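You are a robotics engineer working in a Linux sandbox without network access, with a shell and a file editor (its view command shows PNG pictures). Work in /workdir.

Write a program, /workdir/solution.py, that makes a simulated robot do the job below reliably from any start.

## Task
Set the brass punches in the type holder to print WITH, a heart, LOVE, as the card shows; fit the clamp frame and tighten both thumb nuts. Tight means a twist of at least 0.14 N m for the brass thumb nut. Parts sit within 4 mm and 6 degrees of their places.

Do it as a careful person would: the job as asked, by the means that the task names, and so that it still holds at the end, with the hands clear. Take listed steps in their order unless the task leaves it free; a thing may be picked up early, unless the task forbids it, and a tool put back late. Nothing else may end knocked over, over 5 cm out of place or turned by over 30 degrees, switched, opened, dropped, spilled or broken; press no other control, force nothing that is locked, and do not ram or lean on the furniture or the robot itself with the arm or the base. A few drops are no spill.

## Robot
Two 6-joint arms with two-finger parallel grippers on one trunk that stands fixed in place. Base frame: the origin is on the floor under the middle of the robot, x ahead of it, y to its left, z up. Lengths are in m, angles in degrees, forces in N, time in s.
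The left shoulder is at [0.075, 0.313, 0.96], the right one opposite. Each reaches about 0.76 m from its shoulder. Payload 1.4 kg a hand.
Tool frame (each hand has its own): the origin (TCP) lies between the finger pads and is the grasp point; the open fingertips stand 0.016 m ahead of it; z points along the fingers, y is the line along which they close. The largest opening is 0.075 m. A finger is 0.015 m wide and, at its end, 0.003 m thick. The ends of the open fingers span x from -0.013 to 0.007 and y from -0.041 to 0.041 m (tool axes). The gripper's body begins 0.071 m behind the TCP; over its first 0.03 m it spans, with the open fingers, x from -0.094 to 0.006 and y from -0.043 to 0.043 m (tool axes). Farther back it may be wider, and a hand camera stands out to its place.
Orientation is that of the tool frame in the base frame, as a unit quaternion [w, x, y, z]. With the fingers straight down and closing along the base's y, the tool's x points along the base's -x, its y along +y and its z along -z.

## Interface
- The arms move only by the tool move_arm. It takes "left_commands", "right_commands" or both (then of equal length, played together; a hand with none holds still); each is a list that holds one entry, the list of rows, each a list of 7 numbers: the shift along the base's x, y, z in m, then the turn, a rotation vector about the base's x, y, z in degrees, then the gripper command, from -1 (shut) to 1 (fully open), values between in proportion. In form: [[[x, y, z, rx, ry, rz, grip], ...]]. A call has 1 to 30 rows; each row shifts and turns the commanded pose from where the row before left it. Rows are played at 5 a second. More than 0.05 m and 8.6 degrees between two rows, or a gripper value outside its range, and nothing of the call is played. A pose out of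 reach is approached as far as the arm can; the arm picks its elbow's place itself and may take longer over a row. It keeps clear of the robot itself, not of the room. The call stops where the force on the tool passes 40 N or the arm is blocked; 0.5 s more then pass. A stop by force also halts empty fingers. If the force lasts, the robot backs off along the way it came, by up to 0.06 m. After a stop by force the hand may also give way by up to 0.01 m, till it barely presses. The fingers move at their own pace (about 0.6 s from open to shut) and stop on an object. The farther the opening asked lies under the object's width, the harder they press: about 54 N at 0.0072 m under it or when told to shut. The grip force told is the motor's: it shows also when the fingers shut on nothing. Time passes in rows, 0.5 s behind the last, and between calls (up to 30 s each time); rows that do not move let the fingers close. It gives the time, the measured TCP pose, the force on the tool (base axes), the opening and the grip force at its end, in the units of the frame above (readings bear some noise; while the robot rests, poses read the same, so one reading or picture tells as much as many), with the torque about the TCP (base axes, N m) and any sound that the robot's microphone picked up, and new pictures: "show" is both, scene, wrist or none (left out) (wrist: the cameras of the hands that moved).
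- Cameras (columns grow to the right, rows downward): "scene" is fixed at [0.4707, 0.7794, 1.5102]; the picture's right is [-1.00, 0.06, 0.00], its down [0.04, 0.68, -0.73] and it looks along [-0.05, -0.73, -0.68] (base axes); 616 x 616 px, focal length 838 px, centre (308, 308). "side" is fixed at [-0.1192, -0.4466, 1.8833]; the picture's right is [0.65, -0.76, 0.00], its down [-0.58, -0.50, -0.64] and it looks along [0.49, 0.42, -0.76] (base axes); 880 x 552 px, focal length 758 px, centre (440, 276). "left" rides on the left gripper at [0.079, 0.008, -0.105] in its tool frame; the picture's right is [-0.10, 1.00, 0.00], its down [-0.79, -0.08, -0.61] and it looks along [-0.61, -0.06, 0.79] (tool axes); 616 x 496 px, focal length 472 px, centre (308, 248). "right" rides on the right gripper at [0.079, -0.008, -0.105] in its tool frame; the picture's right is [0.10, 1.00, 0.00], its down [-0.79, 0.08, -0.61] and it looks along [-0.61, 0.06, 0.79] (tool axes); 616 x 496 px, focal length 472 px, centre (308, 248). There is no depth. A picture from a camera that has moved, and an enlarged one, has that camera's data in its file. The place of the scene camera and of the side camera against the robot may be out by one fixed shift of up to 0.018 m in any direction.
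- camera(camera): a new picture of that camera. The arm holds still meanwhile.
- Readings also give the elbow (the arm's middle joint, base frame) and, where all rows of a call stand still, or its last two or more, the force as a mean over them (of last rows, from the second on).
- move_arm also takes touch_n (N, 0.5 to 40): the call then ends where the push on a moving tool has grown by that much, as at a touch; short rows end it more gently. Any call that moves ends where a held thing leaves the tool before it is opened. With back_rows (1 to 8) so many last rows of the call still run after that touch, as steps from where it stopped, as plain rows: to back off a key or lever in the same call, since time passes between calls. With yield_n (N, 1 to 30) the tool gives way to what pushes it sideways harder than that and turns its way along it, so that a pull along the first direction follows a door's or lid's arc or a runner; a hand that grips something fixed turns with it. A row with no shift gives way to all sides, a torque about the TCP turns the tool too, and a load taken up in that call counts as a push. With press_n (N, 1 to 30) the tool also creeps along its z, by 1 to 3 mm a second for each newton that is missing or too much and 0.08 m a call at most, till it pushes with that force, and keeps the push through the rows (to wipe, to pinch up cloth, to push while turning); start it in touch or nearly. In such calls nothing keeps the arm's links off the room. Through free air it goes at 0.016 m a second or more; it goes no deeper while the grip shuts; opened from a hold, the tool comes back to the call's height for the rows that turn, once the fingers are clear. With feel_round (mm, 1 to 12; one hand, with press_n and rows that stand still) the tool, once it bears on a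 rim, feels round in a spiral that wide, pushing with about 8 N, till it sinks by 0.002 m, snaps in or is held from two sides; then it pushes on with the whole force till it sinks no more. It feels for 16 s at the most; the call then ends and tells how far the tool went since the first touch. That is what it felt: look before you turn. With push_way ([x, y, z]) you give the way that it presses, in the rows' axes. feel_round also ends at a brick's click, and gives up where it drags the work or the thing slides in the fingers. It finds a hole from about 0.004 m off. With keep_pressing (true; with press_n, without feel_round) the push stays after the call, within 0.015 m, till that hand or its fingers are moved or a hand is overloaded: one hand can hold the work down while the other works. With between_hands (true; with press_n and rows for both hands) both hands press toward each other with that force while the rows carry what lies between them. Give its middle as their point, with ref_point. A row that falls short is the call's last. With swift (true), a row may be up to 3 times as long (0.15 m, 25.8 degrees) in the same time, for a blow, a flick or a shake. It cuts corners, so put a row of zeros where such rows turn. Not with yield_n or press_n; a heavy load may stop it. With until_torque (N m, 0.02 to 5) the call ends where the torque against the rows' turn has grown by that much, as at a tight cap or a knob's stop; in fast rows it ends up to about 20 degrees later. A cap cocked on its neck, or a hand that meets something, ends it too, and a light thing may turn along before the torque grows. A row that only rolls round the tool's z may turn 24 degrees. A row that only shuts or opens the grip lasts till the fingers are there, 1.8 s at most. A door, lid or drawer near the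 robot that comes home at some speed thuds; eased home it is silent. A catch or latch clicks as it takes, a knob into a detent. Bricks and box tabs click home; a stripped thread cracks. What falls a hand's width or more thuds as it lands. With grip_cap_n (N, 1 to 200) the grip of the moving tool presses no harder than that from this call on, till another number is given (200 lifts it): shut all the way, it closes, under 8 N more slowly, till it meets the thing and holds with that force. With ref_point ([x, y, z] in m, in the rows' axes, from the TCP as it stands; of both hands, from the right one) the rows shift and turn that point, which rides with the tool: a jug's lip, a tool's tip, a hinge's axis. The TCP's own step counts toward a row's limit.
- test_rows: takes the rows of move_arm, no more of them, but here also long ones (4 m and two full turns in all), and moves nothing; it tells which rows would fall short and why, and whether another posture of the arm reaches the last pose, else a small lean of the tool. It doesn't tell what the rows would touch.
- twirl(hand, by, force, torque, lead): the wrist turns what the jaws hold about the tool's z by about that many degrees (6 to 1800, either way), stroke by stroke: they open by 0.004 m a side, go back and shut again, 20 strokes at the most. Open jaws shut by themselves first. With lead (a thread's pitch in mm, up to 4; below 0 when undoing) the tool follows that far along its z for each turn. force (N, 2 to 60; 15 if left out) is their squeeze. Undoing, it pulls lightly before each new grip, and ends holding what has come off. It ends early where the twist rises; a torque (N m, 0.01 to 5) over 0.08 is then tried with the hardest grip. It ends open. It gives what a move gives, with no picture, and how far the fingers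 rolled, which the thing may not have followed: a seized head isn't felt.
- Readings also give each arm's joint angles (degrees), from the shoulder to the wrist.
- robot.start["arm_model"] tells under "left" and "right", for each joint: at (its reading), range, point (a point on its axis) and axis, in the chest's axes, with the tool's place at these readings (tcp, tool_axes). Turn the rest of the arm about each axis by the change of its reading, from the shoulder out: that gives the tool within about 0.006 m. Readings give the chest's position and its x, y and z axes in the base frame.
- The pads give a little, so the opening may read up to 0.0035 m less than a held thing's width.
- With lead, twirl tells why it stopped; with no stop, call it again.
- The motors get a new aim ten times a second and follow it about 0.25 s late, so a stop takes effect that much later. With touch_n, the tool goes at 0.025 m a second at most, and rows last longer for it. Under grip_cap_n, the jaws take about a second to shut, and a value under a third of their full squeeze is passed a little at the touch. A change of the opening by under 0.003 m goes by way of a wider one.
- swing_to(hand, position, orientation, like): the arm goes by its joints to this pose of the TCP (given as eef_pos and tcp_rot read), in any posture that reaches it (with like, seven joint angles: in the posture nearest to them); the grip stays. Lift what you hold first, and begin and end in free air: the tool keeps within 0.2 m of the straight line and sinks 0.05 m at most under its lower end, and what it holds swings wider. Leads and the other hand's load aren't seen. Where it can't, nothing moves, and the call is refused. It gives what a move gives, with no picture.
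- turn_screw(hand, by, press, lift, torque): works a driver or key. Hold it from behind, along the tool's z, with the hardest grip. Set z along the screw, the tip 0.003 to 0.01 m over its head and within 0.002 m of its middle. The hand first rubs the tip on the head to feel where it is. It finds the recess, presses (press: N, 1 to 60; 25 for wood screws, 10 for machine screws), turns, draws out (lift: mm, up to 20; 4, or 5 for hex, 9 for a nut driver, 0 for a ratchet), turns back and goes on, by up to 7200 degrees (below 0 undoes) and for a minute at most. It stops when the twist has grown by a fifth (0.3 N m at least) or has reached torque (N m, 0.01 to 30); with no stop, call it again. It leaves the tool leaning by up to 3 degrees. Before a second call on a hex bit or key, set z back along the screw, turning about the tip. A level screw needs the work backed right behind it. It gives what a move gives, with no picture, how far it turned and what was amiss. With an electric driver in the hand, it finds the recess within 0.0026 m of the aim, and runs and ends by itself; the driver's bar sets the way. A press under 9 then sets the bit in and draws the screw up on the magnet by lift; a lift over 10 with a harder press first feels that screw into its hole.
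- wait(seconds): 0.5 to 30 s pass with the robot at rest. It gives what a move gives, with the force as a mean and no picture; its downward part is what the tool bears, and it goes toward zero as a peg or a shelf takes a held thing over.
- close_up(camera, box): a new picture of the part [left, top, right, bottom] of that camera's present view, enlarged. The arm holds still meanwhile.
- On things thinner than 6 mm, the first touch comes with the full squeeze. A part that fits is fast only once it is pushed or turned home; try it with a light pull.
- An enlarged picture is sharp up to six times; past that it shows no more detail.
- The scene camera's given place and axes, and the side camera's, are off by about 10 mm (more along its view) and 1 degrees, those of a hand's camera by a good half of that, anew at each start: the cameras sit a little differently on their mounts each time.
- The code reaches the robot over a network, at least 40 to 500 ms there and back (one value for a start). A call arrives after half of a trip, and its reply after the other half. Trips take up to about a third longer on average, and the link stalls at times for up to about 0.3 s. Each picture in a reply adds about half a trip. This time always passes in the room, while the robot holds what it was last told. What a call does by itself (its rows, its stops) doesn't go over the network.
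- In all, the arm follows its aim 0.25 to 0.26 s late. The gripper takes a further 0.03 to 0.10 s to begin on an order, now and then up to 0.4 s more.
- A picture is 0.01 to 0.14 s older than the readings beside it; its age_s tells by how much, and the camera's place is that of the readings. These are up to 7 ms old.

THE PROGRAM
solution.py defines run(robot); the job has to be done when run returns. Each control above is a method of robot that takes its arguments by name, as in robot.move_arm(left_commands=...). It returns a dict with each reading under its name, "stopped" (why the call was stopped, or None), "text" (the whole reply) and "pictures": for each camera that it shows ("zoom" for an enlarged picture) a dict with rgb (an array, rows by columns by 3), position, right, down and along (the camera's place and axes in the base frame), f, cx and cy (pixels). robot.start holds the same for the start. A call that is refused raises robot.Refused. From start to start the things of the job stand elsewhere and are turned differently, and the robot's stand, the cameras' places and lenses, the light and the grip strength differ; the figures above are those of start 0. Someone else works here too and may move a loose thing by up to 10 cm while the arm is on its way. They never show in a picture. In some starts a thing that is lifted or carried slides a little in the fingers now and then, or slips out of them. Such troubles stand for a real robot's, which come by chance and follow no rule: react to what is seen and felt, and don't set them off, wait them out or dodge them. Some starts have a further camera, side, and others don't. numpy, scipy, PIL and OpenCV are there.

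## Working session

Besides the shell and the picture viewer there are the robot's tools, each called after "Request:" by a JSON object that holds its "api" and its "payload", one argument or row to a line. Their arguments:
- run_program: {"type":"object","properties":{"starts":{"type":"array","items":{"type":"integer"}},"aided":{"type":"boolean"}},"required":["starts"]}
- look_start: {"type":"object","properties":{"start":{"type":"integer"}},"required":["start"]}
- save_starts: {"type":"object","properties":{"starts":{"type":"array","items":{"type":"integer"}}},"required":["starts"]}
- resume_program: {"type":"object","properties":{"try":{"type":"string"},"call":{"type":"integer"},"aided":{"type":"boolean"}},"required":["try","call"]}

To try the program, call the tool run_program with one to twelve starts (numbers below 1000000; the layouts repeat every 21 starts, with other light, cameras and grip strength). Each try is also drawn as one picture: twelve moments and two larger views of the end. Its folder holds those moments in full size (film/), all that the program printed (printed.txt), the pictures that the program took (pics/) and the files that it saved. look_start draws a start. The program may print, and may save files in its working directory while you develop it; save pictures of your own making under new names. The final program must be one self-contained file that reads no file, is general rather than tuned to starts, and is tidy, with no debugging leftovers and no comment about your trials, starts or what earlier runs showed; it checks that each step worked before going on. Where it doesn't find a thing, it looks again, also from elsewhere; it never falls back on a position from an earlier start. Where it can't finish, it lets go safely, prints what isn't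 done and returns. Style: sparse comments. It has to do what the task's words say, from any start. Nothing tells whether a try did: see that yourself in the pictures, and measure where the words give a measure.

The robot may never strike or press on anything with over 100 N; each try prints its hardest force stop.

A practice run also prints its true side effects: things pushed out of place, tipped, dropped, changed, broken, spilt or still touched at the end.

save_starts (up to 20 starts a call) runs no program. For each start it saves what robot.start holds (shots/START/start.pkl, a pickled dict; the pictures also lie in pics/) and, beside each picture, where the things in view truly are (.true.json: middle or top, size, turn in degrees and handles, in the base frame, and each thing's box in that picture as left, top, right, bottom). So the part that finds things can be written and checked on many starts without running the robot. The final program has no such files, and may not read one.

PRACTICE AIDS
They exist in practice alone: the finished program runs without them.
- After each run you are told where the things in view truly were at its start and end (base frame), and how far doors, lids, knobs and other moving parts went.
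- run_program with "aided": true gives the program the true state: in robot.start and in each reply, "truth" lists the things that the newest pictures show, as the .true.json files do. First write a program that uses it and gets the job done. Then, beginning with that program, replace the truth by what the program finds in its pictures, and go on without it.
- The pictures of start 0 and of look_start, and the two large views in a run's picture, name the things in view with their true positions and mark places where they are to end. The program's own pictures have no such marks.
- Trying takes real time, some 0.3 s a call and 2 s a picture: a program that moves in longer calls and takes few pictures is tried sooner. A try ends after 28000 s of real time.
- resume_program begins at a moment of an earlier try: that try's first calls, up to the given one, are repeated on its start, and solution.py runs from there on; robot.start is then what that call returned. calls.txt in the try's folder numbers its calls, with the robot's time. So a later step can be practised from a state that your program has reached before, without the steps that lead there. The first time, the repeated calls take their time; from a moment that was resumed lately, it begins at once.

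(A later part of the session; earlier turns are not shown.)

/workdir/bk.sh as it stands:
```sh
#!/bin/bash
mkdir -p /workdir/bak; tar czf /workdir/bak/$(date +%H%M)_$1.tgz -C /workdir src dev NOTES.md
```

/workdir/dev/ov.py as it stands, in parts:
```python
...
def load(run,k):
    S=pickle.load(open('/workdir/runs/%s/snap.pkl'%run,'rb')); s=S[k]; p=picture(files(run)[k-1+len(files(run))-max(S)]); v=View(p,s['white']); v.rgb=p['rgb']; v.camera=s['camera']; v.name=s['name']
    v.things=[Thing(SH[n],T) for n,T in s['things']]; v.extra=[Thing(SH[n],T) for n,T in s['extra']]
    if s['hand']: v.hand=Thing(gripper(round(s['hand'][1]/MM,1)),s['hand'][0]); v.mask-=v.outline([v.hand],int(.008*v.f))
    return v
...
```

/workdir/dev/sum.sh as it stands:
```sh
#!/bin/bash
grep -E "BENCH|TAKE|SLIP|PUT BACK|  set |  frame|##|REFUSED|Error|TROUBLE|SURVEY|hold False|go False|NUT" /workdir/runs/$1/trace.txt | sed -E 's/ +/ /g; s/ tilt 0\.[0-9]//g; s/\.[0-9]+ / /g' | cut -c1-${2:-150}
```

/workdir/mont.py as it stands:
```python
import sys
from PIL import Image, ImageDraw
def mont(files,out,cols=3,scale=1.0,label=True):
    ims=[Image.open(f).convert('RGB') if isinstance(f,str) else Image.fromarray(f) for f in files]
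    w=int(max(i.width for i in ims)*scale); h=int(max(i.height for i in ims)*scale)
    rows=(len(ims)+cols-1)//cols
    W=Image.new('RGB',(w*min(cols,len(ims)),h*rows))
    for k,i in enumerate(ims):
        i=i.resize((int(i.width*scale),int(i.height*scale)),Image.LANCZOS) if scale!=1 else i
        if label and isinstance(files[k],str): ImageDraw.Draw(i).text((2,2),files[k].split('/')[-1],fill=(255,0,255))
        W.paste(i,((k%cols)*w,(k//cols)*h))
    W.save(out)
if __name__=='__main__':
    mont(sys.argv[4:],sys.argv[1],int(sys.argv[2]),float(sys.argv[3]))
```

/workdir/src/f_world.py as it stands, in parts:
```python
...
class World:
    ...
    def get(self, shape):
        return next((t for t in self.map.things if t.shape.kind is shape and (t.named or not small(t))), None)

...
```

Request:
{"api": "run_program", "payload": {
  "starts": [23,25,27,30,33,37],
  "aided": true
}}

```text
start 23: the program ran to its end; ended at 1327 s after 780 calls; force stops 0; side effects: none; picture: runs/031_start23/film.png
truly, at the start (base frame, m): type holder middle [0.568, -0.078, 0.775], turned -93.0 degrees; letter w punch middle [0.5, 0.245, 0.777], turned -153.0 degrees; letter i punch middle [0.516, 0.334, 0.772], turned 45.0 degrees; letter t punch middle [0.489, 0.135, 0.783], turned -179.0 degrees; letter h punch middle [0.434, 0.197, 0.783], turned -153.0 degrees; heart punch middle [0.43, 0.013, 0.772], turned 26.0 degrees; letter l punch middle [0.546, 0.069, 0.783], turned 61.0 degrees; letter o punch middle [0.637, -0.003, 0.772], turned 1.0 degrees; letter v punch middle [0.417, -0.04, 0.772], turned 120.0 degrees; letter e punch middle [0.596, 0.288, 0.772], turned -70.0 degrees; clamp frame middle [0.49, -0.078, 0.774], turned -94.0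 degrees; brass thumb nut middle [0.421, -0.101, 0.765], turned -101.0 degrees; brass thumb nut middle [0.498, -0.24, 0.765], turned -164.0 degrees; frame rest middle [0.49, -0.078, 0.766], turned -94.0 degrees; setting card middle [0.582, -0.286, 0.815], turned -89.0 degrees; letter n punch middle [0.522, 0.129, 0.78], turned -90.0 degrees
truly, at the end (base frame, m): type holder middle [0.408, -0.247, 0.775], turned -91.0 degrees; letter w punch middle [0.407, -0.305, 0.782], turned -91.0 degrees; letter i punch middle [0.407, -0.289, 0.782], turned 89.0 degrees; letter t punch middle [0.408, -0.278, 0.782], turned -91.0 degrees; letter h punch middle [0.408, -0.263, 0.782], turned 89.0 degrees; heart punch middle [0.408, -0.246, 0.782], turned -91.0 degrees; letter l punch middle [0.409, -0.233, 0.782], turned -91.0 degrees; letter o punch middle [0.409, -0.218, 0.782], turned 89.0 degrees; letter v punch middle [0.409, -0.201, 0.782], turned -91.0 degrees; letter e punch middle [0.409, -0.187, 0.782], turned -91.0 degrees; clamp frame middle [0.408, -0.248, 0.778], turned -91.0 degrees; brass thumb nut middle [0.409, -0.147, 0.786], turned -70.0 degrees; brass thumb nut middle [0.407, -0.348, 0.786], turned -42.0 degrees; setting card middle [0.582, -0.286, 0.815], turned -89.0 degrees; type board middle [0.522, 0.148, 0.765], turned -90.0 degrees; letter n punch middle [0.522, 0.129, 0.78], turned -90.0 degrees
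The type is set and both nuts are tight.
calls 780 pics 146 t 1326.7 cpu 93

start 25: the program ran to its end; ended at 1309 s after 762 calls; force stops 0; side effects: none; picture: runs/031_start25/film.png
truly, at the start (base frame, m): type holder middle [0.546, -0.178, 0.775], turned -92.0 degrees; letter w punch middle [0.527, 0.233, 0.772], turned -75.0 degrees; letter i punch middle [0.488, 0.07, 0.783], turned -166.0 degrees; letter t punch middle [0.372, -0.16, 0.772], turned -25.0 degrees; letter h punch middle [0.394, 0.055, 0.783], turned -94.0 degrees; heart punch middle [0.368, 0.175, 0.772], turned -171.0 degrees; letter l punch middle [0.364, 0.224, 0.772], turned -164.0 degrees; letter o punch middle [0.364, -0.08, 0.772], turned -24.0 degrees; letter v punch middle [0.588, 0.04, 0.772], turned -51.0 degrees; letter e punch middle [0.365, -0.031, 0.777], turned 102.0 degrees; clamp frame middle [0.44, -0.173, 0.774], turned -81.0 degrees; brass thumb nut middle [0.377, -0.357, 0.765], turned -102.0 degrees; brass thumb nut middle [0.458, -0.328, 0.765], turned 176.0 degrees; frame rest middle [0.44, -0.173, 0.766], turned -81.0 degrees; setting card middle [0.544, -0.391, 0.815], turned -88.0 degrees; letter n punch middle [0.468, 0.031, 0.78], turned -90.0 degrees
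truly, at the end (base frame, m): type holder middle [0.372, -0.335, 0.775], turned -90.0 degrees; letter w punch middle [0.371, -0.392, 0.782], turned -90.0 degrees; letter i punch middle [0.371, -0.376, 0.782], turned -90.0 degrees; letter t punch middle [0.371, -0.365, 0.782], turned -90.0 degrees; letter h punch middle [0.371, -0.35, 0.782], turned -90.0 degrees; heart punch middle [0.371, -0.334, 0.782], turned -90.0 degrees; letter l punch middle [0.372, -0.32, 0.782], turned -90.0 degrees; letter o punch middle [0.372, -0.305, 0.782], turned 90.0 degrees; letter v punch middle [0.372, -0.289, 0.782], turned -90.0 degrees; letter e punch middle [0.372, -0.275, 0.782], turned -90.0 degrees; clamp frame middle [0.372, -0.335, 0.778], turned -90.0 degrees; brass thumb nut middle [0.372, -0.235, 0.786], turned -142.0 degrees; brass thumb nut middle [0.371, -0.435, 0.786], turned -79.0 degrees; setting card middle [0.544, -0.391, 0.815], turned -88.0 degrees; frame rest middle [0.44, -0.173, 0.766], turned -81.0 degrees; letter a punch middle [0.53, 0.107, 0.78], turned -90.0 degrees
The type is set and both nuts are tight.
calls 762 pics 142 t 1308.4 cpu 120

start 27: the program ran to its end; ended at 1737 s after 955 calls; force stops 0; side effects: none; picture: runs/031_start27/film.png
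truly, at the start (base frame, m): type holder middle [0.552, -0.182, 0.775], turned -86.0 degrees; letter w punch middle [0.516, 0.204, 0.772], turned 170.0 degrees; letter i punch middle [0.479, 0.146, 0.783], turned 0.0 degrees; letter t punch middle [0.622, -0.017, 0.783], turned -60.0 degrees; letter h punch middle [0.538, -0.016, 0.783], turned 55.0 degrees; heart punch middle [0.582, 0.216, 0.772], turned -80.0 degrees; letter l punch middle [0.413, 0.035, 0.772], turned 41.0 degrees; letter o punch middle [0.397, 0.089, 0.772], turned 144.0 degrees; letter v punch middle [0.41, -0.038, 0.772], turned -134.0 degrees; letter e punch middle [0.628, -0.148, 0.772], turned -129.0 degrees; clamp frame middle [0.48, -0.172, 0.774], turned -90.0 degrees; brass thumb nut middle [0.465, -0.388, 0.765], turned 32.0 degrees; brass thumb nut middle [0.407, -0.422, 0.765], turned -17.0 degrees; frame rest middle [0.48, -0.172, 0.766], turned -90.0 degrees; setting card middle [0.551, -0.391, 0.815], turned -90.0 degrees; letter n punch middle [0.534, 0.045, 0.78], turned -91.0 degrees
truly, at the end (base frame, m): type holder middle [0.406, -0.182, 0.775], turned -90.0 degrees; letter w punch middle [0.406, -0.24, 0.782], turned -90.0 degrees; letter i punch middle [0.406, -0.224, 0.782], turned -90.0 degrees; letter t punch middle [0.406, -0.213, 0.782], turned -90.0 degrees; letter h punch middle [0.406, -0.197, 0.782], turned -90.0 degrees; heart punch middle [0.406, -0.181, 0.782], turned -90.0 degrees; letter l punch middle [0.406, -0.167, 0.782], turned -90.0 degrees; letter o punch middle [0.406, -0.152, 0.782], turned 90.0 degrees; letter v punch middle [0.406, -0.136, 0.782], turned -90.0 degrees; letter e punch middle [0.406, -0.122, 0.782], turned -90.0 degrees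; clamp frame middle [0.406, -0.183, 0.778], turned -90.0 degrees; brass thumb nut middle [0.406, -0.082, 0.786], turned -21.0 degrees; brass thumb nut middle [0.406, -0.282, 0.786], turned -148.0 degrees; setting card middle [0.551, -0.391, 0.815], turned -90.0 degrees; frame rest middle [0.48, -0.172, 0.766], turned -90.0 degrees
The type is set and both nuts are tight.
calls 955 pics 213 t 1736.9 cpu 180

start 30: the program ran to its end; ended at 1850 s after 924 calls; force stops 0; side effects: none; picture: runs/031_start30/film.png
truly, at the start (base frame, m): type holder middle [0.569, -0.134, 0.775], turned -93.0 degrees; letter w punch middle [0.394, 0.063, 0.772], turned 165.0 degrees; letter i punch middle [0.422, -0.125, 0.772], turned -138.0 degrees; letter t punch middle [0.636, 0.028, 0.772], turned 67.0 degrees; letter h punch middle [0.489, 0.128, 0.782], turned -117.0 degrees; heart punch middle [0.419, -0.051, 0.772], turned 15.0 degrees; letter l punch middle [0.637, 0.077, 0.772], turned -120.0 degrees; letter o punch middle [0.472, 0.037, 0.783], turned 32.0 degrees; letter v punch middle [0.471, 0.293, 0.772], turned -131.0 degrees; letter e punch middle [0.441, 0.081, 0.78], turned -151.0 degrees; clamp frame middle [0.491, -0.111, 0.774], turned -91.0 degrees; brass thumb nut middle [0.439, -0.301, 0.765], turned 133.0 degrees; brass thumb nut middle [0.497, -0.263, 0.765], turned -146.0 degrees; frame rest middle [0.491, -0.111, 0.766], turned -91.0 degrees; setting card middle [0.601, -0.342, 0.815], turned -91.0 degrees; letter n punch middle [0.501, 0.087, 0.78], turned -88.0 degrees
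truly, at the end (base frame, m): type holder middle [0.417, -0.259, 0.775], turned -85.0 degrees; letter w punch middle [0.422, -0.316, 0.782], turned -85.0 degrees; letter i punch middle [0.421, -0.301, 0.782], turned -85.0 degrees; letter t punch middle [0.42, -0.29, 0.782], turned -85.0 degrees; letter h punch middle [0.418, -0.274, 0.782], turned -85.0 degrees; heart punch middle [0.417, -0.258, 0.782], turned -85.0 degrees; letter l punch middle [0.416, -0.244, 0.782], turned -85.0 degrees; letter o punch middle [0.414, -0.23, 0.782], turned 95.0 degrees; letter v punch middle [0.413, -0.214, 0.782], turned -85.0 degrees; letter e punch middle [0.412, -0.2, 0.782], turned -85.0 degrees; clamp frame middle [0.417, -0.26, 0.778], turned -85.0 degrees; brass thumb nut middle [0.408, -0.159, 0.786], turned 107.0 degrees; brass thumb nut middle [0.426, -0.359, 0.786], turned 76.0 degrees; setting card middle [0.621, -0.341, 0.815], turned -98.0 degrees; frame rest middle [0.491, -0.111, 0.766], turned -91.0 degrees; letter a punch middle [0.56, 0.166, 0.78], turned -88.0 degrees
The type is set and both nuts are tight.
calls 924 pics 221 t 1850.0 cpu 171

start 33: the program ran to its end; ended at 1316 s after 825 calls; force stops 0; side effects: none; picture: runs/031_start33/film.png
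truly, at the start (base frame, m): type holder middle [0.576, -0.134, 0.775], turned -90.0 degrees; letter w punch middle [0.413, -0.05, 0.772], turned -131.0 degrees; letter i punch middle [0.385, 0.098, 0.772], turned -5.0 degrees; letter t punch middle [0.548, 0.23, 0.772], turned 87.0 degrees; letter h punch middle [0.429, 0.027, 0.783], turned -172.0 degrees; heart punch middle [0.486, 0.268, 0.772], turned -60.0 degrees; letter l punch middle [0.638, 0.123, 0.772], turned -100.0 degrees; letter o punch middle [0.427, 0.222, 0.772], turned -146.0 degrees; letter v punch middle [0.423, -0.106, 0.772], turned -174.0 degrees; letter e punch middle [0.472, 0.221, 0.772], turned -11.0 degrees; clamp frame middle [0.48, -0.122, 0.774], turned -90.0 degrees; brass thumb nut middle [0.469, -0.33, 0.765], turned 125.0 degrees; brass thumb nut middle [0.423, -0.255, 0.765], turned 47.0 degrees; frame rest middle [0.48, -0.122, 0.766], turned -90.0 degrees; letter n punch middle [0.518, 0.081, 0.78], turned -90.0 degrees; type board middle [0.518, 0.1, 0.765], turned -90.0 degrees
truly, at the end (base frame, m): type holder middle [0.408, -0.247, 0.775], turned -90.0 degrees; letter w punch middle [0.408, -0.304, 0.782], turned -90.0 degrees; letter i punch middle [0.408, -0.289, 0.782], turned -90.0 degrees; letter t punch middle [0.408, -0.278, 0.782], turned -90.0 degrees; letter h punch middle [0.408, -0.262, 0.782], turned -90.0 degrees; heart punch middle [0.408, -0.246, 0.782], turned -90.0 degrees; letter l punch middle [0.408, -0.232, 0.782], turned -90.0 degrees; letter o punch middle [0.408, -0.217, 0.782], turned 90.0 degrees; letter v punch middle [0.408, -0.201, 0.782], turned -90.0 degrees; letter e punch middle [0.408, -0.187, 0.782], turned -90.0 degrees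; clamp frame middle [0.408, -0.248, 0.778], turned -90.0 degrees; brass thumb nut middle [0.407, -0.347, 0.786], turned -27.0 degrees; brass thumb nut middle [0.408, -0.147, 0.786], turned -122.0 degrees; setting card middle [0.59, -0.344, 0.815], turned -90.0 degrees; frame rest middle [0.48, -0.122, 0.766], turned -90.0 degrees
The type is set and both nuts are tight.
calls 825 pics 141 t 1316.2 cpu 99

start 37: the program ran to its end; ended at 1482 s after 844 calls; force stops 0; side effects: none; picture: runs/031_start37/film.png
truly, at the start (base frame, m): type holder middle [0.586, -0.024, 0.775], turned -88.0 degrees; letter w punch middle [0.412, 0.107, 0.772], turned 26.0 degrees; letter i punch middle [0.451, 0.335, 0.772], turned -101.0 degrees; letter t punch middle [0.518, 0.354, 0.772], turned -39.0 degrees; letter h punch middle [0.629, 0.188, 0.772], turned 154.0 degrees; heart punch middle [0.414, 0.03, 0.772], turned -16.0 degrees; letter l punch middle [0.574, 0.319, 0.772], turned 163.0 degrees; letter o punch middle [0.633, 0.271, 0.772], turned -107.0 degrees; letter v punch middle [0.424, 0.39, 0.772], turned 156.0 degrees; letter e punch middle [0.544, 0.119, 0.783], turned 5.0 degrees; clamp frame middle [0.481, -0.034, 0.774], turned -85.0 degrees; brass thumb nut middle [0.449, -0.217, 0.765], turned 46.0 degrees; brass thumb nut middle [0.457, -0.276, 0.765], turned -153.0 degrees; letter n punch middle [0.518, 0.181, 0.78], turned -90.0 degrees; type board middle [0.518, 0.2, 0.765], turned -90.0 degrees; frame rest middle [0.481, -0.034, 0.766], turned -85.0 degrees
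truly, at the end (base frame, m): type holder middle [0.393, -0.115, 0.775], turned -90.0 degrees; letter w punch middle [0.393, -0.173, 0.782], turned -91.0 degrees; letter i punch middle [0.393, -0.158, 0.782], turned 89.0 degrees; letter t punch middle [0.393, -0.146, 0.782], turned -90.0 degrees; letter h punch middle [0.393, -0.131, 0.782], turned -90.0 degrees; heart punch middle [0.393, -0.115, 0.782], turned -90.0 degrees; letter l punch middle [0.394, -0.101, 0.782], turned -90.0 degrees; letter o punch middle [0.394, -0.086, 0.782], turned 90.0 degrees; letter v punch middle [0.394, -0.07, 0.782], turned -90.0 degrees; letter e punch middle [0.394, -0.056, 0.782], turned -91.0 degrees; clamp frame middle [0.393, -0.116, 0.778], turned -91.0 degrees; brass thumb nut middle [0.394, -0.015, 0.786], turned 100.0 degrees; brass thumb nut middle [0.393, -0.216, 0.786], turned 88.0 degrees; type board middle [0.518, 0.2, 0.765], turned -90.0 degrees; letter n punch middle [0.518, 0.181, 0.78], turned -90.0 degrees; letter a punch middle [0.58, 0.257, 0.78], turned -90.0 degrees
The type is set and both nuts are tight.
calls 844 pics 174 t 1481.5 cpu 117
```

```bash
cd /workdir; ./bk.sh r031; for s in 23 25 27 30 33 37; do f=runs/031_start$s/trace.txt; echo "$s: NOTTAKEN $(grep -c 'NOT TAKEN' $f) takes $(grep -c ' TAKE ' $f) putback $(grep -c 'PUT BACK' $f) slip $(grep -c SLIPPED $f) survey $(grep -c SURVEY $f) trouble $(grep -c TROUBLE $f) failed $(grep -c FAILED $f) holdF $(grep -c 'hold False' $f) goF $(grep -c 'go False' $f) strokes $(grep -c ' NUT ' $f) nutmiss $(grep ' NUT ' $f | grep -c '20 False')"; done; grep -h "##" runs/031_start*/trace.txt | sed -E 's/^ *[0-9]+ p[0-9]+ +[0-9]+ +//; s/[-0-9.]+/N/g' | cut -c1-170 | sort | uniq -c | sort -rn | head -20
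```

```text
23: NOTTAKEN 3 takes 25 putback 0 slip 0 survey 1 trouble 0 failed 0 holdF 0 goF 1 strokes 23 nutmiss 0
25: NOTTAKEN 2 takes 24 putback 0 slip 0 survey 2 trouble 0 failed 0 holdF 1 goF 0 strokes 23 nutmiss 0
27: NOTTAKEN 2 takes 24 putback 0 slip 0 survey 6 trouble 0 failed 2 holdF 0 goF 0 strokes 23 nutmiss 0
30: NOTTAKEN 3 takes 27 putback 0 slip 0 survey 5 trouble 0 failed 3 holdF 0 goF 2 strokes 23 nutmiss 0
33: NOTTAKEN 2 takes 23 putback 0 slip 0 survey 2 trouble 0 failed 1 holdF 0 goF 2 strokes 25 nutmiss 0
37: NOTTAKEN 0 takes 23 putback 0 slip 0 survey 2 trouble 0 failed 1 holdF 1 goF 0 strokes 23 nutmiss 0
     52 ## move_arm stopped in row N (right hand): the torque grew by the amount asked; the commanded pose is now the measured one []
      1 ## move_arm None ['right hand out of reach, approached as far as the arm can: row N (row N: the arm is stretched; short by N m and N degrees)']
      1 ## move_arm None ['right hand out of reach, approached as far as the arm can: row N (row N: joint N at its end (N is at the shoulder); short by N m and N degrees)']
```

View /workdir/runs/031_start30/film.png

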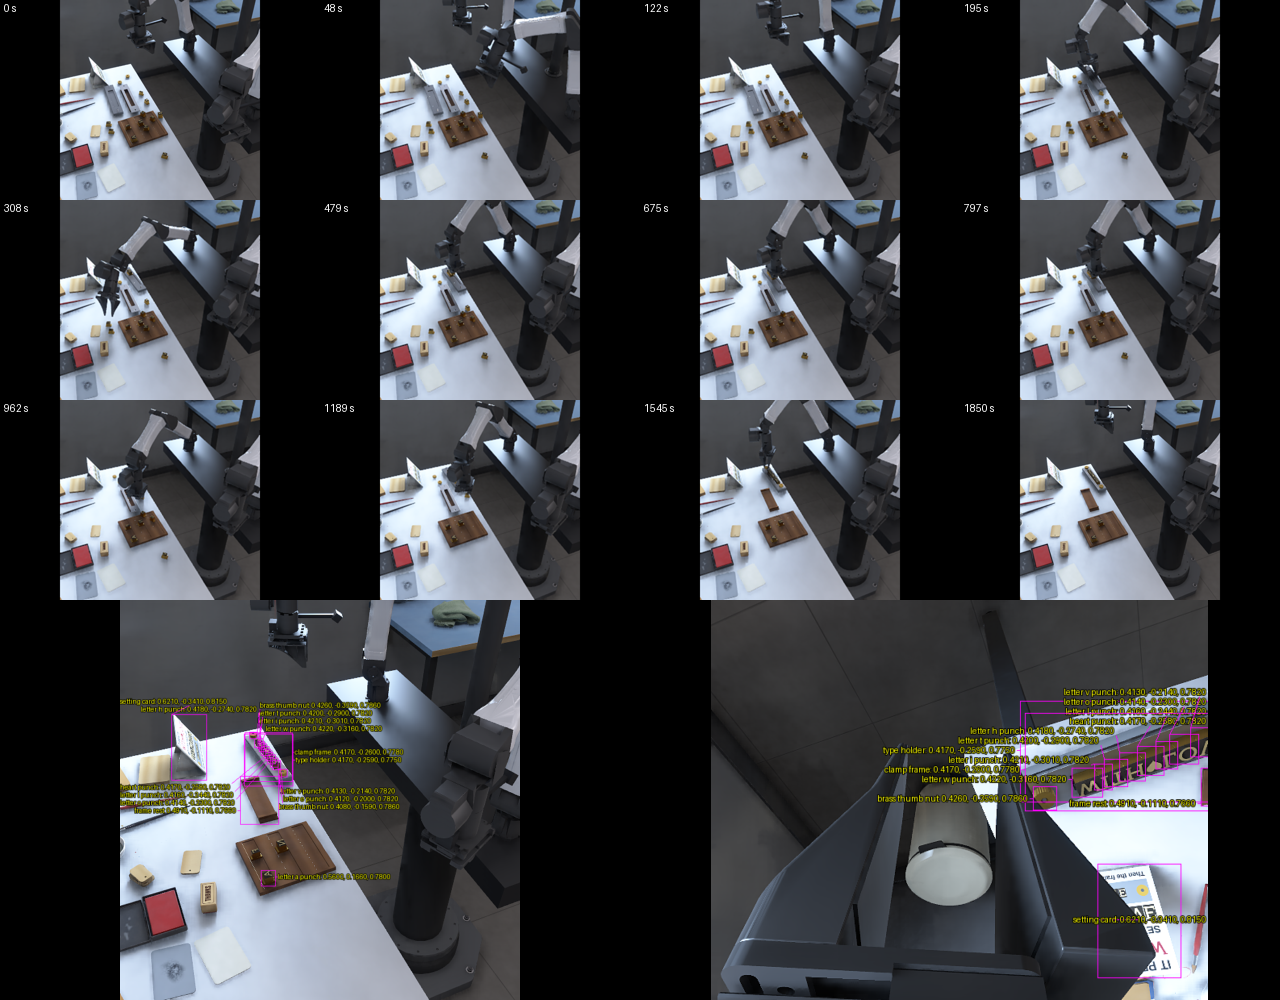

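```bash
cd /workdir && dev/sum.sh 031_start30 170 | grep -v "NUT\|torque" | head -70; python - <<'E'
import pickle,numpy as np
LOG,st=pickle.load(open('runs/031_start30/log.pkl','rb'))
last=None
for i,(n,k,r) in enumerate(LOG):
    for t in r.get('truth') or []:
        if 'card' in t['name'] and t['centre']!=last: last=t['centre']; print(i,r['t'],last,t['yaw'])
E
```

```text
 10 p4 19 SURVEY
 59 p39 131 BENCH [ 422. -272. 760.] yaw -84 1.11
 59 p39 131 TAKE nut [ 442 -311 760. ] yaw -0 right lean 0 slant 0 w21 sp34 k2 c0 -> [ 514. -336. 760.] yaw -15.0
 73 p42 160 BENCH [ 422. -272. 760.] yaw -84 0.41
 73 p42 160 TAKE holder [ 576 -142. 760. ] yaw -92 right lean 12 slant 0 w48 sp60 k1 c0 -> [ 422. -272. 760.] yaw -84.0
 75 p43 165 NOT TAKEN op 74.70
 75 p43 165 BENCH [ 422. -272. 760.] yaw -84 0.41
 75 p43 165 TAKE holder [ 574 -145 760. ] yaw -92 right lean 24 slant 0 w48 sp60 k0 c0 -> [ 422. -272. 760.] yaw -84.0
 95 p45 202 go False n 1 err [-1. 10 8.7] 4 F [ 2. -0. -2.] 
 96 p46 202 TAKE W [394 56 766.7] yaw 165 tilt 1 right lean 2 slant 0 w18 sp30 k-1 c0 
 98 p47 207 NOT TAKEN op 30.00
 98 p47 207 TAKE W [399 60 765.8] yaw 165 tilt 1 right lean 2 slant 0 w18 sp30 k-1 c0 
122 p51 252 set W [57 0. 9.8] yaw 0.0
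122 p51 252 TAKE I [ 431 -129 759.9] yaw -137 right lean 0 slant 0 w18 sp30 k-1 c0 
152 p55 303 set I [43 0. 9.8] yaw 0.0
152 p55 303 TAKE T [644 25 760. ] yaw 67 right lean 48 slant 12 w18 sp33 k48 c1 -> [ 569. -237. 760.] yaw 90.0
160 p56 319 go False n 1 err [2 2 8.6] 1 F [-10. -4. 1.] 
161 p56 321 NOT TAKEN op 32.60
161 p56 321 TAKE T [640 27 760.3] yaw 67 left lean 36 slant 0 w14 sp26 k270036 c0 -> [437. -94. 760.] yaw 105.0
181 p59 360 TAKE T [438 -93 760.1] yaw 103 right lean 0 slant 0 w18 sp30 k-1 c0 
206 p63 412 set T [31 0. 9.8] yaw 0.0
206 p63 412 TAKE H [491 123 771.3] yaw 64 tilt 8 left lean 11 slant 0 w16 sp29 k270018 c0 -> [ 437. -105. 760.] yaw 75.0
225 p67 448 TAKE H [ 438 -105 760.1] yaw 74 right lean 0 slant 0 w18 sp30 k-181 c0 
251 p71 498 set H [16 0. 9.8] yaw 180.0
251 p71 498 SURVEY
257 p74 506 TAKE heart [435 -11 760. ] yaw 14 right lean 6 slant 0 w18 sp30 k6 c0 -> [ 558. -281. 760.] yaw -75.0
275 p77 544 TAKE heart [ 558 -284 760. ] yaw -74 right lean 0 slant 0 w18 sp30 k-1 c0 
308 p84 598 set heart FAILED [0 1 8.9] yaw 0.1
308 p84 598 SURVEY
340 p103 658 TAKE heart [ 423 -268 769.8] yaw -84 right lean 0 slant 0 w18 sp30 k-1 c0 
368 p109 706 set heart FAILED [0 1 8.9] yaw 0.1
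368 p109 706 SURVEY
400 p128 770 TAKE heart [ 423 -268 769.8] yaw -83 right lean 0 slant 0 w18 sp30 k-1 c0 
422 p134 809 set heart FAILED [1 1. 8.8] yaw -0.1
422 p134 809 SURVEY
452 p151 865 TAKE heart [ 423 -268 769.8] yaw -83 right lean 0 slant 0 w18 sp30 k-1 c0 
477 p155 909 set heart [-0 0. 9.8] yaw 0.0
477 p155 909 TAKE L [640 71 760.2] yaw -119 left lean 36 slant 0 w12 sp24 k90036 c0 -> [ 426. -105. 760.] yaw -135.0
493 p158 944 TAKE L [ 432 -106 760. ] yaw -132 right lean 0 slant 0 w18 sp30 k-1 c0 
518 p162 992 set L [-14 0. 9.8] yaw 0.0
518 p162 992 TAKE O [474 29 771.2] yaw -146 right lean 12 slant 0 w18 sp30 k180012 c0 -> [ 569. -215. 760.] yaw -75.0
536 p165 1027 TAKE O [ 567 -215 760. ] yaw -75 right lean 0 slant 0 w18 sp30 k-1 c0 
558 p169 1064 set O [-28 0. 9.8] yaw 0.0
558 p169 1064 TAKE V [470 285 760. ] yaw -130 left lean 0 slant 0 w18 sp30 k180000 c0 -> [ 404. -105. 760.] yaw -120.0
573 p172 1096 TAKE V [ 402 -106. 760. ] yaw -120 right lean 0 slant 0 w18 sp30 k-1 c0 
597 p176 1142 set V [-45 0. 9.8] yaw 0.0
597 p176 1142 TAKE E [443 75 770.4] yaw -150 left lean 0 slant 0 w18 sp30 k180000 c0 -> [ 404. -105. 760.] yaw -120.0
615 p179 1176 TAKE E [ 403. -105 760. ] yaw -120 right lean 0 slant 0 w18 sp30 k-1 c0 
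635 p183 1216 set E [-59 0. 9.8] yaw 0.0
645 p188 1232 TAKE frame [ 496 -120 772. ] yaw -90 right lean 0 slant 0 w44 sp56 k192 c0 -> [ 424 -268 779.8] yaw -83.5
669 p192 1273 frame True [-0 -0 15.4] yaw 0 0.80
669 p192 1273 TAKE nut [ 503 -273 760. ] yaw 2 right lean 0 slant 0 w21 sp34 k2 c0 
692 p195 1317 TAKE nut [ 513 -336 760. ] yaw -15 right lean 0 slant 0 w21 sp34 k20 c0 
0 2.6 [0.601, -0.342, 0.815] -91.0
67 152.6 [0.61, -0.341, 0.815] -93.0
68 154.5 [0.615, -0.342, 0.815] -95.0
69 156.0 [0.616, -0.342, 0.815] -95.0
70 157.5 [0.617, -0.341, 0.815] -95.0
77 172.2 [0.62, -0.34, 0.815] -97.0
80 176.9 [0.621, -0.341, 0.815] -98.0
```

```bash
cd /workdir && grep -n "card" runs/031_start30/trace.txt | head -14 | cut -c1-170; awk '$1>=59 && $1<=82' runs/031_start30/trace.txt | grep -v "saw . holder\|board" | cut -c1-150 | head -40; awk '$1>=296 && $1<=312' runs/031_start30/trace.txt | cut -c1-170
```

```text
299:335 p100   651   NEW r card [ 636.5 -352.3  760. ] yaw -97.0 tilt 0.0 d [ 0. -0. -0.] sup 0.74 tint 0.46 let 0.00 sh 0.96
300:337 p101   655   saw r card [ 636.6 -351.6  760. ] yaw -97.3 tilt 0.0 d [0.1 0.7 0. ] sup 0.75 tint 0.51 let 0.00 sh 0.95
304:339 p102   658   saw r card [ 636.2 -351.7  760. ] yaw -97.4 tilt 0.0 d [-0.4 -0.4 -0. ] sup 0.94 tint 0.41 let 0.00 sh 0.32
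339:374 p112   716   saw s card [ 637.3 -351.9  760. ] yaw -97.6 tilt 0.0 d [ 1.1 -0.2 -0. ] sup 0.73 tint 0.01 let 0.00 sh 1.00
352:395 p125   762   saw r card [ 637.1 -351.8  760. ] yaw -97.4 tilt 0.0 d [-0.2 -0.1  0. ] sup 0.73 tint 0.50 let 0.00 sh 0.96
353:397 p126   766   saw r card [ 637.  -351.4  760. ] yaw -97.4 tilt 0.0 d [-0.1  0.4  0. ] sup 0.76 tint 0.41 let 0.00 sh 0.95
357:399 p127   770   saw r card [ 636.8 -351.4  760. ] yaw -97.4 tilt 0.0 d [-0.2 -0.2  0. ] sup 0.94 tint 0.46 let 0.00 sh 0.29
392:428 p137   818   saw s card [ 637.3 -351.5  760. ] yaw -97.5 tilt 0.0 d [ 0.5 -0.1 -0. ] sup 0.73 tint 0.01 let 0.00 sh 1.00
405:447 p148   858   saw r card [ 637.2 -351.5  760. ] yaw -97.4 tilt 0.0 d [-0.1 -0.   0. ] sup 0.77 tint 0.46 let 0.00 sh 0.96
406:449 p149   861   saw r card [ 637.2 -351.4  760. ] yaw -97.4 tilt 0.0 d [-0.   0.1  0. ] sup 0.76 tint 0.52 let 0.00 sh 0.94
410:451 p150   865   saw r card [ 637.  -351.4  760. ] yaw -97.4 tilt 0.0 d [-0.1 -0.1  0. ] sup 0.95 tint 0.39 let 0.00 sh 0.30
827:924 p221  1850 MAP card [ 637.6 -351.6  760. ] yaw -97.5 tilt 0.0
 59 p39    131   saw r W [395.6  57.7 765.9] yaw 165.3 tilt 1.6 d [ 1.5  2.2 -3.4] sup 0.94 tint 0.69 let 0.95 sh 0.62
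 59 p39    131   saw r E [443.6  77.6 774.3] yaw -151.3 tilt 1.2 d [ 0.4  1.6 -1.5] sup 0.88 tint 0.29 let 0.95 sh 1.00
 59 p39    131   saw r N [503.4  82.9 776.5] yaw 92.3 tilt 1.4 d [ 0.6  0.6 -0.6] sup 0.90 tint 0.69 let 0.96 sh 1.00
 59 p39    131 CK 59
 59 p39    131 BENCH [ 422. -272.  760.] yaw -84.0 tilt 0.0 1.11
 59 p39    131 TAKE nut [ 442.7 -311.1  760. ] yaw -0.2 tilt 0.0 right lean 0 slant 0 w21.8 sp34 k2 c0.07 -> [ 514. -336.  760.] yaw -15.0 tilt 0.0
 62 p40    142     go True n 1 err [ 0.2  0.1 -0.4] 0.3 F [-0.  0.  2.] 
 63 p40    144     go True n 1 err [ 0.7 -0.8 -0.3] 0.3 F [-5.  1.  5.] 
 65 p40    147     push [ 0.  0. 28.] 1 F [-0.  1. -3.] 
 65 p40    147   took op 20.40
 67 p41    150   hold True d [ 0.4  0.1 -0.4] [ 0.  -0.2  0. ] sup 0.99 let 0.00 sh 0.66
 68 p41    153     go True n 1 err [-1.8 -0.2  1.2] 0.6 F [-1.  0.  2.] 
 70 p41    156     go True n 2 err [-1.4  0.1  1.1] 0.5 F [-6.  0.  4.] 
 72 p41    160     go True n 1 err [ 2.6  1.  -4.7] 0.4 F [ 8. -1. -1.] 
 73 p42    160 CK 73
 73 p42    160 BENCH [ 422. -272.  760.] yaw -84.0 tilt 0.0 0.41
 73 p42    160 TAKE holder [ 576.7 -142.   760. ] yaw -92.6 tilt 0.0 right lean 12 slant 0 w48.0 sp60 k1 c0.08 -> [ 422. -272.  760.] yaw -84.0 tilt 0
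 75 p43    165   NOT TAKEN op 74.70
 75 p43    165 CK 75
 75 p43    165 BENCH [ 422. -272.  760.] yaw -84.0 tilt 0.0 0.41
 75 p43    165 TAKE holder [ 574.3 -145.8  760. ] yaw -92.5 tilt 0.0 right lean 24 slant 0 w48.0 sp60 k0 c0.09 -> [ 422. -272.  760.] yaw -84.0 tilt 0
 80 p44    175     go True n 3 err [1.1 0.5 1.7] 0.3 F [ 4. -0. -1.] 
299 p81    585     go True n 6 err [-0.6 -0.4  0.3] 0.1 F [ 4.  1. -3.] in holder [-1.8 -0.6 17.7] [-0.  -0.   0.1]
300 p81    587     push [-0.  -0.  -8.4] 1 F [-0. -1.  2.] in holder [-2.2  1.3 11.4] [0.6 0.  0.1]
301 p81    589     push [-0.  -0.  -2.1] 1 F [-2. -0.  0.] in holder [-2.2  1.3 10. ] [ 0.4 -0.   0.1]
302 p81    591     push [ 0.6 -5.2  1. ] 1 F [3. 3. 0.] in holder [0.7 1.2 8.9] [0.6 0.1 0. ]
304 p81    595     go True n 1 err [ 0.3  0.2 -0.3] 0.2 F [ 0. -0. -3.] 
305 p82    595   saw r frame [ 495.9 -119.8  772. ] yaw -90.8 tilt 0.0 d [-0.  0.  0.] sup 0.69 tint 0.74 let 0.00 sh 0.33
305 p82    595   saw r holder [ 423.7 -267.6  760. ] yaw -83.9 tilt 0.0 d [-0.1  0.2  0. ] sup 0.76 tint 0.53 let 0.00 sh 0.58
307 p83    598   saw r holder [ 423.7 -267.8  760. ] yaw -84.0 tilt 0.0 d [-0.  -0.1  0. ] sup 0.81 tint 0.55 let 0.00 sh 0.58
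307 p83    598   saw r frame [ 496.  -119.9  772. ] yaw -90.8 tilt 0.0 d [ 0. -0. -0.] sup 0.73 tint 0.80 let 0.00 sh 0.47
308 p84    598   saw r frame [ 496.  -119.9  772. ] yaw -90.8 tilt 0.0 d [ 0. -0. -0.] sup 0.72 tint 0.80 let 0.00 sh 0.47
308 p84    598   saw r holder [ 423.6 -267.7  760. ] yaw -84.0 tilt 0.0 d [-0. -0.  0.] sup 0.76 tint 0.51 let 0.00 sh 0.60
308 p84    598   set heart FAILED [0.9 1.3 8.9] yaw 0.1 tilt 0.6
308 p84    598 CK 308
308 p84    598 SURVEY
312 p85    607   saw s board [502.8 100.6 759.9] yaw 92.4 tilt 0.0 d [0.1 0.  0. ] sup 0.81 tint 0.92 let 0.00 sh 0.97
312 p85    607   saw s frame [ 496.  -119.9  772. ] yaw -90.8 tilt 0.0 d [ 0.  0. -0.] sup 0.88 tint 0.66 let 0.00 sh 1.00
312 p85    607   saw s holder [ 423.6 -267.7  760. ] yaw -83.9 tilt 0.0 d [ 0. -0. -0.] sup 0.79 tint 0.45 let 0.00 sh 0.88
```

```bash
cd /workdir && cat dev/ov.py dev/dv.py; python dev/ov.py 031_start30 0.8 3 82 82n 83n 84 84n 133n
```

```text
"ov.py RUN scale cols idx... : pictures (index = pN of the trace) with the map drawn over them -> v/m.png"
import sys; sys.path[:0]=['/workdir/dev']
from dv import *
SH={v:k for k,v in NAME.items()}
def files(run): return [f for f in sorted(glob.glob('/workdir/runs/%s/pics/*.png'%run),key=lambda f:int(f.split('/')[-1].split('_')[0])) if '/000_' not in f]
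def load(run,k):
    S=pickle.load(open('/workdir/runs/%s/snap.pkl'%run,'rb')); s=S[k]; p=picture(files(run)[k-1+len(files(run))-max(S)]); v=View(p,s['white']); v.rgb=p['rgb']; v.camera=s['camera']; v.name=s['name']
    v.things=[Thing(SH[n],T) for n,T in s['things']]; v.extra=[Thing(SH[n],T) for n,T in s['extra']]
    if s['hand']: v.hand=Thing(gripper(round(s['hand'][1]/MM,1)),s['hand'][0]); v.mask-=v.outline([v.hand],int(.008*v.f))
    return v
def paint(v,things,S=1,col=(255,0,255),img=None,gamma=.7):
    if img is None: img=cv2.resize(np.uint8(255*(v.rgb/255)**gamma),None,fx=S,fy=S,interpolation=cv2.INTER_CUBIC if S>=1 else cv2.INTER_AREA)
    for t in things:
        if not hasattr(t.shape,'dots'): continue
        P=apply(t.T,t.shape.edges(apply(inv(t.T),v.eye))[0])
        if t is not v.hand: P=P[v.shows(P,next((q for q in v.things if q.shape is t.shape and norm(q.middle-t.middle)<.015),t))]
        for u in (v.project(P)+.5)*S-.5:
            if abs(u).max()<1e4: cv2.circle(img,(int(round(u[0])),int(round(u[1]))),int(S>1.4),col,-1)
    return img
def sheet(ims,cols):
    h=max(i.shape[0] for i in ims); w=max(i.shape[1] for i in ims); ims=[np.pad(i,((0,h-i.shape[0]),(0,w-i.shape[1]),(0,0))) for i in ims]; ims+=[0*ims[0]]*(-len(ims)%cols)
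    cv2.imwrite('/workdir/v/m.png',np.vstack([np.hstack(ims[k:k+cols]) for k in range(0,len(ims),cols)])[...,::-1])
if __name__=='__main__':
    run,S,cols=sys.argv[1],float(sys.argv[2]),int(sys.argv[3]); ims=[]
    for k in sys.argv[4:]:
        v=load(run,int(k.rstrip('n'))); im=paint(v,[] if k[-1]=='n' else v.things+[v.hand]*bool(v.hand),S)
        if k[-1]!='n': paint(v,v.extra,S,(0,255,0),im)
        cv2.putText(im,k,(5,22),0,.8,(255,255,0),2); ims.append(im)
    sheet(ims,cols)
import sys,json,glob,pickle,time,os
sys.path[:0]=['/workdir']
from mont import mont
def build(*extra):
    return ''.join(open(f).read() for f in sorted(glob.glob('/workdir/src/*.py'))+list(extra))
exec(compile(build(),'sol','exec'))
np.set_printoptions(linewidth=200,suppress=True,precision=4)
def picture(f):
    d=json.load(open(f.replace('.png','.json'))); d['rgb']=cv2.imread(f)[...,::-1].copy(); return d
def dataset(run):
    "list of dict(file,cam,tag,reading,truth) for runs made with dev/x5.py"
    log=pickle.load(open(run+'/log.pkl','rb')); S={k:(c,t) for k,c,t in log[-1][1]}
    fs=[f for f in sorted(glob.glob(run+'/pics/*.png')) if '/000_' not in f]; out=[]; T={}; last=None
    for c in log[:-1]:
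        for t in c[2].get('truth',[]): T[(t['name'],round(t['centre'][1],2) if 'nut' in t['name'] else 0)]=t
    for k,c in enumerate(log[:-1]):
        if 'left_eef_pos' in c[2]: last=c[2]
        if k in S: out.append(dict(file=fs[len(out)],cam=S[k][0],tag=S[k][1],reading=last,zoom=c[0]=='close_up'))
    return out,list(T.values())
def rd(r,h):
    w,x,y,z=r[h+'_tcp_rot']; return pose(r[h+'_eef_pos'],Rotation.from_quat([x,y,z,w]).as_matrix())
NAME={v:k for k,v in PUNCHES.items()}; NAME.update({NUT:'nut',HOLDER:'holder',FRAME:'frame',BOARD:'board',CARD:'card',REST:'rest'})
def draw(v,things,S=1,text=True):
    img=cv2.resize(v.rgb,None,fx=S,fy=S,interpolation=cv2.INTER_CUBIC)
    for t in things:
        if not hasattr(t.shape,'dots'): continue
        P=apply(t.T,t.shape.edges(apply(inv(t.T),v.eye))[0])
        for u in (v.project(P)+.5)*S-.5:
            if abs(u).max()<1e4: cv2.circle(img,(int(round(u[0])),int(round(u[1]))),1 if S*v.scale(t.middle)>3500 else 0,(255,0,255),-1)
        if text and hasattr(t,'support'):
            u=np.clip(v.project(t.middle)*S+[-60,-50],[0,20],[400*S,490*S]); cv2.putText(img,'%s %.2f %.2f %.2f'%(NAME.get(t.shape,''),t.support,t.tint,t.letter),(int(u[0]),int(u[1])),0,.8,(0,255,0),2)
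    return img
```

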